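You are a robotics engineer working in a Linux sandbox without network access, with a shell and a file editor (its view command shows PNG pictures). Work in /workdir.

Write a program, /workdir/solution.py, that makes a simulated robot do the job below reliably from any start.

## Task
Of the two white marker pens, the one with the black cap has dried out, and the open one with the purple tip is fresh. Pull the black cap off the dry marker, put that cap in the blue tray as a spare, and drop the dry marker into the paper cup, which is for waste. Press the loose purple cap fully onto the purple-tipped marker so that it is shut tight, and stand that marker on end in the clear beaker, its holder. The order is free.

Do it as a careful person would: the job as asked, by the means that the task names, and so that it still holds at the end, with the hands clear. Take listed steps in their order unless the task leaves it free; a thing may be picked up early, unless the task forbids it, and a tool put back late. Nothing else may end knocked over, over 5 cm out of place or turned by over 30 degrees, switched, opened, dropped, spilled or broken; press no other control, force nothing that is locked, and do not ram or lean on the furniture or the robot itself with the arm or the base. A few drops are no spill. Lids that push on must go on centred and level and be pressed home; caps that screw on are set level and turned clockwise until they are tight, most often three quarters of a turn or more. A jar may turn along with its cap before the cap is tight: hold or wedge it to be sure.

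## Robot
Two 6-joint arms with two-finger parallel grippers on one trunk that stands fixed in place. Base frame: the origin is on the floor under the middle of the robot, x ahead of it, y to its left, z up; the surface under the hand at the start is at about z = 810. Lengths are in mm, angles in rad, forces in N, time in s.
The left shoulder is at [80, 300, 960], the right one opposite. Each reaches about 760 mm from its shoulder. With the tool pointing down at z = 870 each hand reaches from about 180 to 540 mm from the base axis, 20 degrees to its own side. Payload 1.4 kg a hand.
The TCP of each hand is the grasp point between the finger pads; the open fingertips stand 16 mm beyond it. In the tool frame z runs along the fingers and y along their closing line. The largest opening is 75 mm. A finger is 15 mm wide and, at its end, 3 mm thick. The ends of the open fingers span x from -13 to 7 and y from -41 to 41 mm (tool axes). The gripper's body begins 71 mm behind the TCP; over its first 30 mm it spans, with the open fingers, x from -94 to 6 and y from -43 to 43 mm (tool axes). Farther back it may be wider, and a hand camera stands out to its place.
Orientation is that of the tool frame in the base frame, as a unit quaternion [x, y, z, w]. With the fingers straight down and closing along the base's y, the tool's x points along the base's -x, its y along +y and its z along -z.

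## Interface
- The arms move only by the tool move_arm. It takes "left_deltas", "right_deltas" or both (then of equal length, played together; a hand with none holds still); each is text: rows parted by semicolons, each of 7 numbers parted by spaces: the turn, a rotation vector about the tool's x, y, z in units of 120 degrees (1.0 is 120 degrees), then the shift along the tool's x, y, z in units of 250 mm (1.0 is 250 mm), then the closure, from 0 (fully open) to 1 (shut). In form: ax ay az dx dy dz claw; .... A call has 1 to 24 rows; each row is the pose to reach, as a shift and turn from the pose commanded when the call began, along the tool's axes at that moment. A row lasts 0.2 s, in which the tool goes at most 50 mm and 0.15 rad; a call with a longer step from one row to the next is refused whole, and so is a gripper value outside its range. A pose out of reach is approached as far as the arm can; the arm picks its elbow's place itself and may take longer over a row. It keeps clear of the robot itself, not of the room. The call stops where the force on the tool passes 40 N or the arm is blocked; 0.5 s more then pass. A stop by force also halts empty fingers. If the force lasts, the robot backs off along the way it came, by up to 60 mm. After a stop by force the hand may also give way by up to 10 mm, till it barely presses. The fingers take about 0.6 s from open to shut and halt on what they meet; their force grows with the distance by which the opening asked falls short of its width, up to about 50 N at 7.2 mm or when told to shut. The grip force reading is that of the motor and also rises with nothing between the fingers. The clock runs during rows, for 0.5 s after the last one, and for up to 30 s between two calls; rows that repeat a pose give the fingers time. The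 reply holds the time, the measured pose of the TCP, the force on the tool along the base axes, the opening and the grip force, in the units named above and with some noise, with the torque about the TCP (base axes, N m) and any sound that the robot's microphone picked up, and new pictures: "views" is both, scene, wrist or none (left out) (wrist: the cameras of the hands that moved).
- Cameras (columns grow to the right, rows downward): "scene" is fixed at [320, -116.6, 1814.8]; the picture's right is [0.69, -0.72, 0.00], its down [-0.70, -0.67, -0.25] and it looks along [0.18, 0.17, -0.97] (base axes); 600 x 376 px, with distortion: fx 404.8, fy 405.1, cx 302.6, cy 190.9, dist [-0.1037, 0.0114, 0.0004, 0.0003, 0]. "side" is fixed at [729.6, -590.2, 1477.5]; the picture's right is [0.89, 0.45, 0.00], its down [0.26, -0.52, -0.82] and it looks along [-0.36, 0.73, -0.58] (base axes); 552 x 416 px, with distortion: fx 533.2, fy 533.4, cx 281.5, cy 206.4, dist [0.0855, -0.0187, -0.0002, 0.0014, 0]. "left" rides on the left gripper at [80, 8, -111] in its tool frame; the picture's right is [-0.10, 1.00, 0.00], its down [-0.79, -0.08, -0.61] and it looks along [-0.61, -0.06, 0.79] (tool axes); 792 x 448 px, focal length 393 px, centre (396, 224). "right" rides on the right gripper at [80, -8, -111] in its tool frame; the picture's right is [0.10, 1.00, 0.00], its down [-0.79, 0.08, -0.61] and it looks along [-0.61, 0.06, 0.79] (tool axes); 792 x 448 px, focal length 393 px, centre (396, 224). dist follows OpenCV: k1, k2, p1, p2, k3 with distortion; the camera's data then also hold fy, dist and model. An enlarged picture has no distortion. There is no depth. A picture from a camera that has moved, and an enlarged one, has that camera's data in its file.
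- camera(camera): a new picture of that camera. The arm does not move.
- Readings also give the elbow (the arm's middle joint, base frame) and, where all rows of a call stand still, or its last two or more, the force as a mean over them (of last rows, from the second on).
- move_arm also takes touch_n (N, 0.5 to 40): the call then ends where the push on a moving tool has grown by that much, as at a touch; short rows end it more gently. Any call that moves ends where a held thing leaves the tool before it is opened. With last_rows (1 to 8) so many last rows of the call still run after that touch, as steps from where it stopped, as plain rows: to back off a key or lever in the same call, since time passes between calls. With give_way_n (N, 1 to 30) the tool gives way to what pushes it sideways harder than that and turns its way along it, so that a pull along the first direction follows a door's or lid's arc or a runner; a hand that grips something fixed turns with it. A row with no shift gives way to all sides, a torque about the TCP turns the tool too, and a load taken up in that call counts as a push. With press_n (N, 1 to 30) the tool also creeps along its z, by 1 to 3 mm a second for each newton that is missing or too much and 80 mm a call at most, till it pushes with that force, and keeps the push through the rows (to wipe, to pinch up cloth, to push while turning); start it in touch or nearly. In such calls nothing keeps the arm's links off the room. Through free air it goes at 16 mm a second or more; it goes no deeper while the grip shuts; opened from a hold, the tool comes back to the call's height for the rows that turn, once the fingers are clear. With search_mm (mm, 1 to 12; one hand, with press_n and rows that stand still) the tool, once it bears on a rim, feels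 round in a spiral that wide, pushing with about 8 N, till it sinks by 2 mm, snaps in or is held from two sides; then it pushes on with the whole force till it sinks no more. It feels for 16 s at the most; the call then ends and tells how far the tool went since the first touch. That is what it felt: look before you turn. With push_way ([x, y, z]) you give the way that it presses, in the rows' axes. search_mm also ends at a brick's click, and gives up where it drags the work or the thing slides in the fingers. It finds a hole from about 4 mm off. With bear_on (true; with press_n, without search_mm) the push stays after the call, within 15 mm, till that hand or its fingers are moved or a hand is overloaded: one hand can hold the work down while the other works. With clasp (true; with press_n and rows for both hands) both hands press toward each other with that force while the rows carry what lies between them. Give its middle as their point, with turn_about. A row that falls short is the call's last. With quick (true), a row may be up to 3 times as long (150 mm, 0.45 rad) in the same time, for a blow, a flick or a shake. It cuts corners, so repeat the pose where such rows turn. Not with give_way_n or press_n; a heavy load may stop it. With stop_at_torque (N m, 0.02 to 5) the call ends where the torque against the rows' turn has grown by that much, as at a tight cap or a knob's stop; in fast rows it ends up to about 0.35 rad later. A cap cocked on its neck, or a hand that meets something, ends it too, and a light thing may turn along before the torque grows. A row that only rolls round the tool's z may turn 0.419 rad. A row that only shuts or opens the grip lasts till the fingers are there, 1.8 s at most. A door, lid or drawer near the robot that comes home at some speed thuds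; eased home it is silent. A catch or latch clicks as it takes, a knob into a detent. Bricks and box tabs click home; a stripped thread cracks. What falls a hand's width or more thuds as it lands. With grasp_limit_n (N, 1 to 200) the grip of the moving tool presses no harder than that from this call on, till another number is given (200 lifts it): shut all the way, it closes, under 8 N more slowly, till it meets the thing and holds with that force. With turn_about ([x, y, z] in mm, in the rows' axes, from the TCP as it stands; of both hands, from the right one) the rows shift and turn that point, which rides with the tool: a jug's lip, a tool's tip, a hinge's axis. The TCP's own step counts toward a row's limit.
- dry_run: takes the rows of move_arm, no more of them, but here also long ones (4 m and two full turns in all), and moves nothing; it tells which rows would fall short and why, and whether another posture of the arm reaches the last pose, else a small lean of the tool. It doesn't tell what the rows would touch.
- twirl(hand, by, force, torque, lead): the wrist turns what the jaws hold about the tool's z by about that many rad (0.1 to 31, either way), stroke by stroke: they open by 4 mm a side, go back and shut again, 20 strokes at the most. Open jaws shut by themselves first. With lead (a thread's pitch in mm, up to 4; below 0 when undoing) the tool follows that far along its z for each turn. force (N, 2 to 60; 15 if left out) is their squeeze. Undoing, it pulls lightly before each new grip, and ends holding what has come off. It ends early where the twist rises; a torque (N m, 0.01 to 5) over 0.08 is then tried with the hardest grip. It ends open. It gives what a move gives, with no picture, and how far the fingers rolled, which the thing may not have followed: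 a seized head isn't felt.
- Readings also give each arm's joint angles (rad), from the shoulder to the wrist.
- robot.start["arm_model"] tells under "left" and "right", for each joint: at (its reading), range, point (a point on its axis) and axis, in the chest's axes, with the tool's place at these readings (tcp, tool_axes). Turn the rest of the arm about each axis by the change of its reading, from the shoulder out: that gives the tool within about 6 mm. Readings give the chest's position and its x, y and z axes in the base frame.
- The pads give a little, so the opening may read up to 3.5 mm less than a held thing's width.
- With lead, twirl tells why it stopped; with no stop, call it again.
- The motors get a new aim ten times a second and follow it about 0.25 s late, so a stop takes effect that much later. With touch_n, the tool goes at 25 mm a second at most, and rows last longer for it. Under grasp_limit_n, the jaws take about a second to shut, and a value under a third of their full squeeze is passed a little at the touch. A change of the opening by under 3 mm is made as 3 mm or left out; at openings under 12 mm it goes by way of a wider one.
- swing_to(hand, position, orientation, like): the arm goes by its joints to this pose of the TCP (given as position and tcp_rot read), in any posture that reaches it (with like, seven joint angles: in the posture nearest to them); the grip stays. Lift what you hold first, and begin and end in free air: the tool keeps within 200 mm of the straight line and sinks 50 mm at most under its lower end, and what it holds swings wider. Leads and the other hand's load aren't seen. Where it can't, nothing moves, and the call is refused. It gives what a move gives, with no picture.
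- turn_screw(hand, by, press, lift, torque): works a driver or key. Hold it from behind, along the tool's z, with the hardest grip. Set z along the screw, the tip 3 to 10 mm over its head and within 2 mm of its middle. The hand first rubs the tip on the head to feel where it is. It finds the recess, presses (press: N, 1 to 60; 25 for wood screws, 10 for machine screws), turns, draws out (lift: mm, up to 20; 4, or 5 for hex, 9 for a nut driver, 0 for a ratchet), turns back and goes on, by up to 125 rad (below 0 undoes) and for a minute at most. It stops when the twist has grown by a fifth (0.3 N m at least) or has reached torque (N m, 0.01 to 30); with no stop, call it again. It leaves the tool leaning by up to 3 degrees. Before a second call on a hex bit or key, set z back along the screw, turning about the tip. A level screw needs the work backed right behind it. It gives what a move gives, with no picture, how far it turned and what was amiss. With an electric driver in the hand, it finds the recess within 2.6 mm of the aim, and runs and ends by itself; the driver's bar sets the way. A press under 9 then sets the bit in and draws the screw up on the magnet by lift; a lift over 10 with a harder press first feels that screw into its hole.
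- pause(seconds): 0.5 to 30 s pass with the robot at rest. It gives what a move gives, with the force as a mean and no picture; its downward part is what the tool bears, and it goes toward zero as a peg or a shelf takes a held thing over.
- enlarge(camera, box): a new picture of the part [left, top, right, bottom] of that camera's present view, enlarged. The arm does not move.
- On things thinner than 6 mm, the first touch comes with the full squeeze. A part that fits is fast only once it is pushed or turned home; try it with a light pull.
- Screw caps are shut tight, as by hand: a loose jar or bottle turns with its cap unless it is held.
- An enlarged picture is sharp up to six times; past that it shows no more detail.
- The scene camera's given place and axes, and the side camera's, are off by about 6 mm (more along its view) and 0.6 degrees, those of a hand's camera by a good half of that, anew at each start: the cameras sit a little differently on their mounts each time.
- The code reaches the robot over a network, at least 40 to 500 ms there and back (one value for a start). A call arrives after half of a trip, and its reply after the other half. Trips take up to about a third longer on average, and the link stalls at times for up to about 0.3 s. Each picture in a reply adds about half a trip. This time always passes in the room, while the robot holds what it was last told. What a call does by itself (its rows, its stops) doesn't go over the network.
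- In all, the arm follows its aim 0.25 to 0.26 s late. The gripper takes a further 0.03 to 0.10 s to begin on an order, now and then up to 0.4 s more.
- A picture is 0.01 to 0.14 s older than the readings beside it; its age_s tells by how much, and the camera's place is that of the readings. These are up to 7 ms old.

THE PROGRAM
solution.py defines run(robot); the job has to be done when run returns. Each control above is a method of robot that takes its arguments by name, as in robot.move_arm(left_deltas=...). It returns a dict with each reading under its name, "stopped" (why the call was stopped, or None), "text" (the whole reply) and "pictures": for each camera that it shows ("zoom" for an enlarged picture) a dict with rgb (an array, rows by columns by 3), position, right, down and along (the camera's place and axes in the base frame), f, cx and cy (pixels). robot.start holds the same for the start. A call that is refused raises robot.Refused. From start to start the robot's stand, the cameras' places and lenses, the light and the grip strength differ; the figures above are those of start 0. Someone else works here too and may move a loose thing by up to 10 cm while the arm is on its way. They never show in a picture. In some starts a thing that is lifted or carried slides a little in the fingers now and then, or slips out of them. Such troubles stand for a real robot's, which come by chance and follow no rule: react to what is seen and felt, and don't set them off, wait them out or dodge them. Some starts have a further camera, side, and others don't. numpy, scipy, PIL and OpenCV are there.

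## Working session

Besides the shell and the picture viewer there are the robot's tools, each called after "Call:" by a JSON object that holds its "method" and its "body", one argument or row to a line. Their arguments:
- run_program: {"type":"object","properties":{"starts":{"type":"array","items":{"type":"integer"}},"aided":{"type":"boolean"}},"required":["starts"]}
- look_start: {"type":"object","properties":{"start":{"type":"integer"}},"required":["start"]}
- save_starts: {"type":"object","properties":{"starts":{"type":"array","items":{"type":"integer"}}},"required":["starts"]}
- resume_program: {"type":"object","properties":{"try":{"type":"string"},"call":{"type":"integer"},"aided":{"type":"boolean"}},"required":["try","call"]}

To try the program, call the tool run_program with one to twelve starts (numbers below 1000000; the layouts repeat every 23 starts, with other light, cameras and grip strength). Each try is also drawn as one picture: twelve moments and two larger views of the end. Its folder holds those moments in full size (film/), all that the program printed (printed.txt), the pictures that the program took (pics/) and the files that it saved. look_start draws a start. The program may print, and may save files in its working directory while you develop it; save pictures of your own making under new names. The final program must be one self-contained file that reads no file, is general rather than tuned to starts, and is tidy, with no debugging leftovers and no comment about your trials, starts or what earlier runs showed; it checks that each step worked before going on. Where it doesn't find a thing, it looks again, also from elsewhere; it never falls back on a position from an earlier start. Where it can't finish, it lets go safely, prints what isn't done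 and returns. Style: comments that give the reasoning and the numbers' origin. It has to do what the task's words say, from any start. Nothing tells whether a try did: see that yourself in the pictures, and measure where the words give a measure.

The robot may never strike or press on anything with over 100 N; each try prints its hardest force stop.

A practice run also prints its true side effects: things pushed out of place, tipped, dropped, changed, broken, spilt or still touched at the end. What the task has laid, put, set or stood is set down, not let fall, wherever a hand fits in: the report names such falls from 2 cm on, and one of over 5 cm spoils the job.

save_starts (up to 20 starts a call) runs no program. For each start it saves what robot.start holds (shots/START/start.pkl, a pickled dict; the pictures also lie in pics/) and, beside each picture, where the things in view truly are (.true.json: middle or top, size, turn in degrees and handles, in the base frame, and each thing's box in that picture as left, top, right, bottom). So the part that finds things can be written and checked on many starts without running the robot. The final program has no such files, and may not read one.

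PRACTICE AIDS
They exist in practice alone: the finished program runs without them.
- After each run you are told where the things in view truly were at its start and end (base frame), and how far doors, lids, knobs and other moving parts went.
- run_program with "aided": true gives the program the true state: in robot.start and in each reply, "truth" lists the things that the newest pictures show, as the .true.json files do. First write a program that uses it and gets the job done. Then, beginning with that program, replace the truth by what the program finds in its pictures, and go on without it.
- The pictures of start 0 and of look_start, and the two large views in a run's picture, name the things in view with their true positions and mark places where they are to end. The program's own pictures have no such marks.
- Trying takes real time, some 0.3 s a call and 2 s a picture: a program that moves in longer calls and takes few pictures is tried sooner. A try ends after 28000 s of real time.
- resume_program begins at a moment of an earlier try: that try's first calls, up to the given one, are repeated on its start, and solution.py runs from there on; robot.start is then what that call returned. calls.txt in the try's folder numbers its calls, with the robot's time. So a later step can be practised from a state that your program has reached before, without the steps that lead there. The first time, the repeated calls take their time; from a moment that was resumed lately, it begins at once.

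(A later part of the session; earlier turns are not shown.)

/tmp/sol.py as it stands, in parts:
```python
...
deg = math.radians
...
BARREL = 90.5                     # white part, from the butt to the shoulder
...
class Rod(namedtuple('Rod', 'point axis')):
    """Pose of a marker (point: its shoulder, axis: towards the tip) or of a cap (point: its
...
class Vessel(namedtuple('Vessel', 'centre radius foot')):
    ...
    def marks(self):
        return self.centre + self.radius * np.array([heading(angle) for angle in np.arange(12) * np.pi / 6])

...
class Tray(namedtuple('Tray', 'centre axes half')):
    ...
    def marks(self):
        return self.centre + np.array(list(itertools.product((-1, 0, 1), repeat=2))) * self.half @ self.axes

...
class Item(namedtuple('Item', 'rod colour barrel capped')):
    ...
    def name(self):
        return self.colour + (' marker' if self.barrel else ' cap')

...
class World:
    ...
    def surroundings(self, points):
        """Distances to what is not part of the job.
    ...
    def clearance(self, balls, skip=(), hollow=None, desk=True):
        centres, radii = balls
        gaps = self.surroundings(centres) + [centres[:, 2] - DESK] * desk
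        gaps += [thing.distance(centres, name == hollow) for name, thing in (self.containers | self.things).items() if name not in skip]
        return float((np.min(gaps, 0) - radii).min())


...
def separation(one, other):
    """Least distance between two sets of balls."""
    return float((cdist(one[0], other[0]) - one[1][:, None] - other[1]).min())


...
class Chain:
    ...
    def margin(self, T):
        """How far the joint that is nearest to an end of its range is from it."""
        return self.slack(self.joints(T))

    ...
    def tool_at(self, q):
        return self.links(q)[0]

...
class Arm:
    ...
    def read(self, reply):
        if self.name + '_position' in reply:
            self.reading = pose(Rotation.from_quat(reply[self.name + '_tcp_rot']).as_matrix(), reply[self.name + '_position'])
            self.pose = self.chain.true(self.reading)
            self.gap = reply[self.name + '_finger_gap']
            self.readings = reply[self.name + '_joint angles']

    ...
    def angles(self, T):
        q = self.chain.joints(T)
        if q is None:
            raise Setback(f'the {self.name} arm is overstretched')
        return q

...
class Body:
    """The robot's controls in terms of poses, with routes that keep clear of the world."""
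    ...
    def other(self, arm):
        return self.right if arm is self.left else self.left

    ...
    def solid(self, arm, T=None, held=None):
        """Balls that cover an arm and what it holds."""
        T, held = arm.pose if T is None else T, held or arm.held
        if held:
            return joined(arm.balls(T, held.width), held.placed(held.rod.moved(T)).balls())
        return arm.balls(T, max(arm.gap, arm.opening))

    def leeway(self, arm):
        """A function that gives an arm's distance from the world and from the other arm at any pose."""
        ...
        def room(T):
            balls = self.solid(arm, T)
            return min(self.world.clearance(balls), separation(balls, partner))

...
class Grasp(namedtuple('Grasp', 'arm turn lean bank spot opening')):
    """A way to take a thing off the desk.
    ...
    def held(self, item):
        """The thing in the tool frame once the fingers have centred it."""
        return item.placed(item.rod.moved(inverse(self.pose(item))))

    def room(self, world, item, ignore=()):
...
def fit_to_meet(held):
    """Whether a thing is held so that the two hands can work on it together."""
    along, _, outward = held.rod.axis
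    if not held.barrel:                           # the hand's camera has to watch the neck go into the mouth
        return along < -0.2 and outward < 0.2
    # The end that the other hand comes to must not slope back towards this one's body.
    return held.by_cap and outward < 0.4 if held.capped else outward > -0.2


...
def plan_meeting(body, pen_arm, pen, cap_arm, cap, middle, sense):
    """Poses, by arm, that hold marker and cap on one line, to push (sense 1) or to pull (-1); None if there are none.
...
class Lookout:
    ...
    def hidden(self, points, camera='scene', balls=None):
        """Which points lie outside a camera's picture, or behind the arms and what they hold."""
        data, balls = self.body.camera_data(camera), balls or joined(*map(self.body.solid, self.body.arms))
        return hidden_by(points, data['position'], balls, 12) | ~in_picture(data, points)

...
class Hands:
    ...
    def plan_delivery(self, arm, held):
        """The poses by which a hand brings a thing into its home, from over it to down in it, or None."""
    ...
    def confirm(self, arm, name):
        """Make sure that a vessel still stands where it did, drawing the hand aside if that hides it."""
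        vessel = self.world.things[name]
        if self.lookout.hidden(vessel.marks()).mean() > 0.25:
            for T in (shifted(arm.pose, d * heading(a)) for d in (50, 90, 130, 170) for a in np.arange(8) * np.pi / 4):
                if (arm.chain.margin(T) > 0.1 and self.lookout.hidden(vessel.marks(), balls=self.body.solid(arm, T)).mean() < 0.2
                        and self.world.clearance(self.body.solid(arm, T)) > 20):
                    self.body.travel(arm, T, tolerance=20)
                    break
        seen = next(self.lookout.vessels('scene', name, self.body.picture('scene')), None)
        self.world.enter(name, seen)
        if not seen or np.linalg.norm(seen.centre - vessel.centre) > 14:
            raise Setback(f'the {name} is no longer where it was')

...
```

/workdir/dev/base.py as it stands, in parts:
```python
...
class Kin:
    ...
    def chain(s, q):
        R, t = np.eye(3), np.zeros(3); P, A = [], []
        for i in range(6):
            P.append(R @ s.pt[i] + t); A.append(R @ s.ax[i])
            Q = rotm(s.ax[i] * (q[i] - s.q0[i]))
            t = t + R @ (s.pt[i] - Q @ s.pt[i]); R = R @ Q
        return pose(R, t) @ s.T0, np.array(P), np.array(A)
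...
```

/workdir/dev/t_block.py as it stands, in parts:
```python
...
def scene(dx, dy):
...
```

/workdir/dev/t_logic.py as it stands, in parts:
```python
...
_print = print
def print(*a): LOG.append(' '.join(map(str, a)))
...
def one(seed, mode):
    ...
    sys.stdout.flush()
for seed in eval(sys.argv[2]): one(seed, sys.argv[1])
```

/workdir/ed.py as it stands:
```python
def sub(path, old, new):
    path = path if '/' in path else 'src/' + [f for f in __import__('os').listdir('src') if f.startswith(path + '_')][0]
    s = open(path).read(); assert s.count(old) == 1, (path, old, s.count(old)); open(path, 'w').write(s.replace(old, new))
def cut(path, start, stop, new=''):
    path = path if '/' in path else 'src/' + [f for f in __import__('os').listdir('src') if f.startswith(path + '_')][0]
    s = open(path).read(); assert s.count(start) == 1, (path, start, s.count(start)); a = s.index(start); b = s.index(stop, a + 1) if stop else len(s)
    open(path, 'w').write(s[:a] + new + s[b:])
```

```bash
cd /workdir && export OMP_NUM_THREADS=1 OPENBLAS_NUM_THREADS=1; (python dev/t_logic.py move "range(2,160)" > /tmp/l0.txt 2>&1 &) ; (python dev/t_logic.py slip "range(160)" > /tmp/l1.txt 2>&1 &); sleep 1; tail -n 3 solution.py
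```

```text
    _advance(self)
Job.advance = _advance2
Job.ROUNDS = 30
```

Call:
{"method": "run_program", "body": {
  "starts": [0,1,5,14],
  "aided": true
}}

```text
start 0: the program ran to its end; ended at 712 s after 477 calls; force stops 0; side effects: none; picture: runs/054_start0/film.png
truly, at the start (base frame, mm): marker middle [470.0, 161.0, 819.0], turned 0.0 degrees; paper cup middle [620.0, 110.0, 866.0], turned 0.0 degrees; marker middle [500.0, -89.0, 819.0], turned 0.0 degrees; beaker middle [560.0, -170.0, 875.0], turned 0.0 degrees; parts tray middle [550.0, 430.0, 845.0], turned 90.0 degrees; experiment module middle [590.0, -390.0, 860.0], turned 0.0 degrees; marker cap middle [470.0, 108.0, 819.0], turned 0.0 degrees; marker cap middle [460.0, 70.0, 831.0], turned 0.0 degrees; first desk left drawer middle [542.0, 370.0, 691.0], slid to 0.0 (shut 0.0, open 320.0); first desk right drawer middle [542.0, -230.0, 691.0], slid to 0.0 (shut 0.0, open 320.0); first power console voltage knob middle [751.0, 330.0, 925.0], turned to -0.0 degrees (shut 0.0, open 228.0); first power console direct voltage knob middle [751.0, -280.0, 930.0], turned to 0.0 degrees (shut 0.0, open 240.0); first power console direct current switch middle [755.0, -180.0, 910.0], turned to -7.0 degrees (shut -7.0, open 7.0); first power console start button middle [755.0, 522.0, 890.0], slid to -0.0 (shut 0.0, open 3.0)
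truly, at the end (base frame, mm): marker middle [603.0, 104.0, 872.0], turned 76.0 degrees; paper cup middle [618.0, 112.0, 866.0], turned 4.0 degrees; marker middle [567.0, -157.0, 873.0], turned 20.0 degrees; beaker middle [560.0, -170.0, 875.0], turned 0.0 degrees; marker cap middle [543.0, 435.0, 823.0], turned -91.0 degrees; parts tray middle [550.0, 430.0, 845.0], turned 90.0 degrees; fuse holder middle [459.0, -347.0, 680.0], turned -90.0 degrees; experiment module middle [590.0, -390.0, 860.0], turned 0.0 degrees
truly, parts that move: first desk left drawer slides from 0 (shut) to 320 (open) mm: 0 at the start, 0 to 0 on the way, 0 at the end; first desk right drawer slides from 0 (shut) to 320 (open) mm: 0 at the start, 0 to 0 on the way, 0 at the end; first power console voltage knob turns from 0 (shut) to 228 (open) degrees: -0 at the start, -0 to -0 on the way, -0 at the end; first power console direct voltage knob turns from 0 (shut) to 240 (open) degrees: 0 at the start, 0 to 0 on the way, 0 at the end; first power console direct current switch turns from -7 (shut) to 7 (open) degrees: -7 at the start, -7 to -7 on the way, -7 at the end; first power console start button slides from 0 (shut) to 3 (open) mm: -0 at the start, -0 to -0 on the way, -0 at the end; first power console stop button slides from 0 (shut) to 3 (open) mm: -0 at the start, -0 to -0 on the way, -0 at the end; first resistance box tens knob turns from 0 (shut) to 270 (open) degrees: 0 at the start, 0 to 0 on the way, 0 at the end
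[55] BANK black marker left [  0.     0.17   0.35 -42.    32.  ]
[104] BANK purple marker right [  0.     0.35   0.35 -80.    32.  ]
[147] BANK black marker right [  0.     0.66  -0.35 -55.    32.  ]
[194] BANK purple marker right [  0.     0.     0.35 -68.    32.  ]
[477] The purple marker is in the beaker.
[477] The black cap is in the tray.
[477] The black marker is in the cup.

start 1: the program ran to its end; ended at 887 s after 466 calls; force stops 0; side effects: none; picture: runs/054_start1/film.png
truly, at the start (base frame, mm): marker middle [420.0, 111.0, 819.0], turned 0.0 degrees; paper cup middle [570.0, 60.0, 866.0], turned 0.0 degrees; marker middle [450.0, -139.0, 819.0], turned 0.0 degrees; beaker middle [510.0, -220.0, 875.0], turned 0.0 degrees; parts tray middle [500.0, 380.0, 845.0], turned 90.0 degrees; terminal strip middle [411.0, -280.0, 671.0], turned -86.0 degrees; first desk right drawer middle [492.0, -280.0, 691.0], slid to 0.0 (shut 0.0, open 320.0); first desk left drawer middle [492.0, 320.0, 691.0], slid to 0.0 (shut 0.0, open 320.0); experiment module middle [540.0, -440.0, 860.0], turned 0.0 degrees; marker cap middle [420.0, 58.0, 819.0], turned 0.0 degrees; marker cap middle [410.0, 20.0, 831.0], turned 0.0 degrees; first power console direct voltage knob middle [701.0, -330.0, 930.0], turned to 0.0 degrees (shut 0.0, open 240.0); first power console direct current switch middle [705.0, -230.0, 910.0], turned to -7.0 degrees (shut -7.0, open 7.0)
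truly, at the end (base frame, mm): marker middle [581.0, 73.0, 872.0], turned -5.0 degrees; paper cup middle [570.0, 60.0, 866.0], turned 0.0 degrees; marker middle [514.0, -217.0, 873.0], turned 0.0 degrees; beaker middle [510.0, -220.0, 875.0], turned 0.0 degrees; parts tray middle [500.0, 380.0, 845.0], turned 90.0 degrees; marker cap middle [502.0, 382.0, 823.0], turned 90.0 degrees; fuse holder middle [409.0, -397.0, 680.0], turned -90.0 degrees; experiment module middle [540.0, -440.0, 860.0], turned 0.0 degrees
truly, parts that move: first desk right drawer slides from 0 (shut) to 320 (open) mm: 0 at the start, 0 to 0 on the way, 0 at the end; first desk left drawer slides from 0 (shut) to 320 (open) mm: 0 at the start, 0 to 0 on the way, 0 at the end; first power console direct voltage knob turns from 0 (shut) to 240 (open) degrees: 0 at the start, 0 to 0 on the way, 0 at the end; first power console direct current switch turns from -7 (shut) to 7 (open) degrees: -7 at the start, -7 to -7 on the way, -7 at the end; first reverse contactor plunger slides from 0 (shut) to 5 (open) mm: -0 at the start, -0 to -0 on the way, -0 at the end; first contactor module reverse button slides from 0 (shut) to 3 (open) mm: -0 at the start, -0 to -0 on the way, -0 at the end; first forward contactor plunger slides from 0 (shut) to 5 (open) mm: -0 at the start, -0 to -0 on the way, -0 at the end; first resistance box tens knob turns from 0 (shut) to 270 (open) degrees: 0 at the start, 0 to 0 on the way, 0 at the end
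[62] BANK black marker left [  3.14   0.17   0.35 -80.    32.  ]
[104] BANK purple marker right [  0.     0.     0.35 -42.    32.  ]
[150] BANK black marker left [  3.14  -0.17   0.35 -42.    32.  ]
[193] BANK purple marker right [  3.14   0.     0.35 -55.    32.  ]
[466] The purple marker is in the beaker.
[466] The black cap is in the tray.
[466] The black marker is in the cup.

start 5: the program ran to its end; ended at 683 s after 458 calls; force stops 0; side effects: none; picture: runs/054_start5/film.png
truly, at the start (base frame, mm): marker middle [420.0, 161.0, 819.0], turned 0.0 degrees; paper cup middle [570.0, 110.0, 866.0], turned 0.0 degrees; marker middle [450.0, -89.0, 819.0], turned 0.0 degrees; beaker middle [510.0, -170.0, 875.0], turned 0.0 degrees; experiment module middle [540.0, -390.0, 860.0], turned 0.0 degrees; first desk right drawer middle [492.0, -230.0, 691.0], slid to 0.0 (shut 0.0, open 320.0); marker cap middle [420.0, 108.0, 819.0], turned 0.0 degrees; parts tray middle [500.0, 430.0, 845.0], turned 90.0 degrees; marker cap middle [410.0, 70.0, 831.0], turned 0.0 degrees; first desk left drawer middle [492.0, 370.0, 691.0], slid to 0.0 (shut 0.0, open 320.0); first power console direct voltage knob middle [701.0, -280.0, 930.0], turned to 0.0 degrees (shut 0.0, open 240.0); first power console direct current switch middle [705.0, -180.0, 910.0], turned to -7.0 degrees (shut -7.0, open 7.0); first power console voltage knob middle [701.0, 330.0, 925.0], turned to -0.0 degrees (shut 0.0, open 228.0)
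truly, at the end (base frame, mm): marker middle [579.0, 123.0, 872.0], turned -39.0 degrees; paper cup middle [569.0, 109.0, 866.0], turned 0.0 degrees; marker middle [520.0, -165.0, 873.0], turned -109.0 degrees; beaker middle [510.0, -170.0, 875.0], turned 0.0 degrees; parts tray middle [500.0, 430.0, 845.0], turned 90.0 degrees; marker cap middle [497.0, 434.0, 823.0], turned 90.0 degrees; experiment module middle [540.0, -390.0, 860.0], turned 0.0 degrees; fuse holder middle [409.0, -347.0, 680.0], turned -90.0 degrees; first desk left drawer middle [492.0, 370.0, 691.0], slid to 0.0 (shut 0.0, open 320.0)
truly, parts that move: first desk right drawer slides from 0 (shut) to 320 (open) mm: 0 at the start, 0 to 0 on the way, 0 at the end; first desk left drawer slides from 0 (shut) to 320 (open) mm: 0 at the start, 0 to 0 on the way, 0 at the end; first power console direct voltage knob turns from 0 (shut) to 240 (open) degrees: 0 at the start, 0 to 0 on the way, 0 at the end; first power console direct current switch turns from -7 (shut) to 7 (open) degrees: -7 at the start, -7 to -7 on the way, -7 at the end; first power console voltage knob turns from 0 (shut) to 228 (open) degrees: -0 at the start, -0 to -0 on the way, -0 at the end; first voltmeter input switch turns from -7 (shut) to 7 (open) degrees: -7 at the start, -7 to -7 on the way, -7 at the end; first reverse contactor plunger slides from 0 (shut) to 5 (open) mm: -0 at the start, -0 to -0 on the way, -0 at the end; first power console start button slides from 0 (shut) to 3 (open) mm: -0 at the start, -0 to -0 on the way, -0 at the end
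[57] BANK black marker right [  0.     0.35   0.35 -12.    32.  ]
[104] BANK purple marker right [  0.     0.35   0.35 -68.    32.  ]
[147] BANK black marker right [ 0.    0.35 -0.35 24.   32.  ]
[191] BANK purple marker left [  0.     0.17   0.35 -80.    32.  ]
[458] The purple marker is in the beaker.
[458] The black cap is in the tray.
[458] The black marker is in the cup.

start 14: the program ran to its end; ended at 761 s after 437 calls; force stops 0; side effects: none; picture: runs/054_start14/film.png
truly, at the start (base frame, mm): marker middle [370.0, 211.0, 819.0], turned 0.0 degrees; paper cup middle [520.0, 160.0, 866.0], turned 0.0 degrees; marker middle [400.0, -39.0, 819.0], turned 0.0 degrees; beaker middle [460.0, -120.0, 875.0], turned 0.0 degrees; marker cap middle [370.0, 158.0, 819.0], turned 0.0 degrees; marker cap middle [360.0, 120.0, 831.0], turned 0.0 degrees; experiment module middle [490.0, -340.0, 860.0], turned 0.0 degrees; parts tray middle [450.0, 480.0, 845.0], turned 90.0 degrees; first desk left drawer middle [442.0, 420.0, 691.0], slid to 0.0 (shut 0.0, open 320.0); first desk right drawer middle [442.0, -180.0, 691.0], slid to 0.0 (shut 0.0, open 320.0); first power console voltage knob middle [651.0, 380.0, 925.0], turned to -0.0 degrees (shut 0.0, open 228.0); first power console direct voltage knob middle [651.0, -230.0, 930.0], turned to 0.0 degrees (shut 0.0, open 240.0); first power console start button middle [655.0, 572.0, 890.0], slid to -0.0 (shut 0.0, open 3.0); first power console direct current switch middle [655.0, -130.0, 910.0], turned to -7.0 degrees (shut -7.0, open 7.0); first power console stop button middle [655.0, 630.0, 890.0], slid to -0.0 (shut 0.0, open 3.0)
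truly, at the end (base frame, mm): marker middle [520.0, 159.0, 867.0], turned 53.0 degrees; paper cup middle [522.0, 161.0, 866.0], turned 0.0 degrees; marker middle [465.0, -74.0, 873.0], turned 58.0 degrees; beaker middle [464.0, -69.0, 875.0], turned -1.0 degrees; parts tray middle [449.0, 480.0, 845.0], turned 90.0 degrees; marker cap middle [448.0, 482.0, 823.0], turned -179.0 degrees; experiment module middle [490.0, -340.0, 860.0], turned 0.0 degrees; first desk left drawer middle [442.0, 420.0, 691.0], slid to 0.0 (shut 0.0, open 320.0)
truly, parts that move: first desk left drawer slides from 0 (shut) to 320 (open) mm: 0 at the start, 0 to 0 on the way, 0 at the end; first desk right drawer slides from 0 (shut) to 320 (open) mm: 0 at the start, 0 to 0 on the way, 0 at the end; first power console voltage knob turns from 0 (shut) to 228 (open) degrees: -0 at the start, -0 to -0 on the way, -0 at the end; first power console direct voltage knob turns from 0 (shut) to 240 (open) degrees: 0 at the start, 0 to 0 on the way, 0 at the end; first power console start button slides from 0 (shut) to 3 (open) mm: -0 at the start, -0 to -0 on the way, -0 at the end; first power console direct current switch turns from -7 (shut) to 7 (open) degrees: -7 at the start, -7 to -7 on the way, -7 at the end; first power console stop button slides from 0 (shut) to 3 (open) mm: -0 at the start, -0 to -0 on the way, -0 at the end; first resistance box tens knob turns from 0 (shut) to 270 (open) degrees: 0 at the start, 0 to 0 on the way, 0 at the end
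[56] BANK black marker left [  3.14   0.17   0.35 -28.    32.  ]
[97] BANK purple marker left [  3.14   0.66   0.35 -55.    32.  ]
[140] BANK black marker left [  3.14  -0.17   0.35 -55.    32.  ]
[179] BANK purple marker left [  3.14   0.17  -0.35 -12.    32.  ]
[437] The purple marker is in the beaker.
[437] The black cap is in the tray.
[437] The black marker is in the cup.
```

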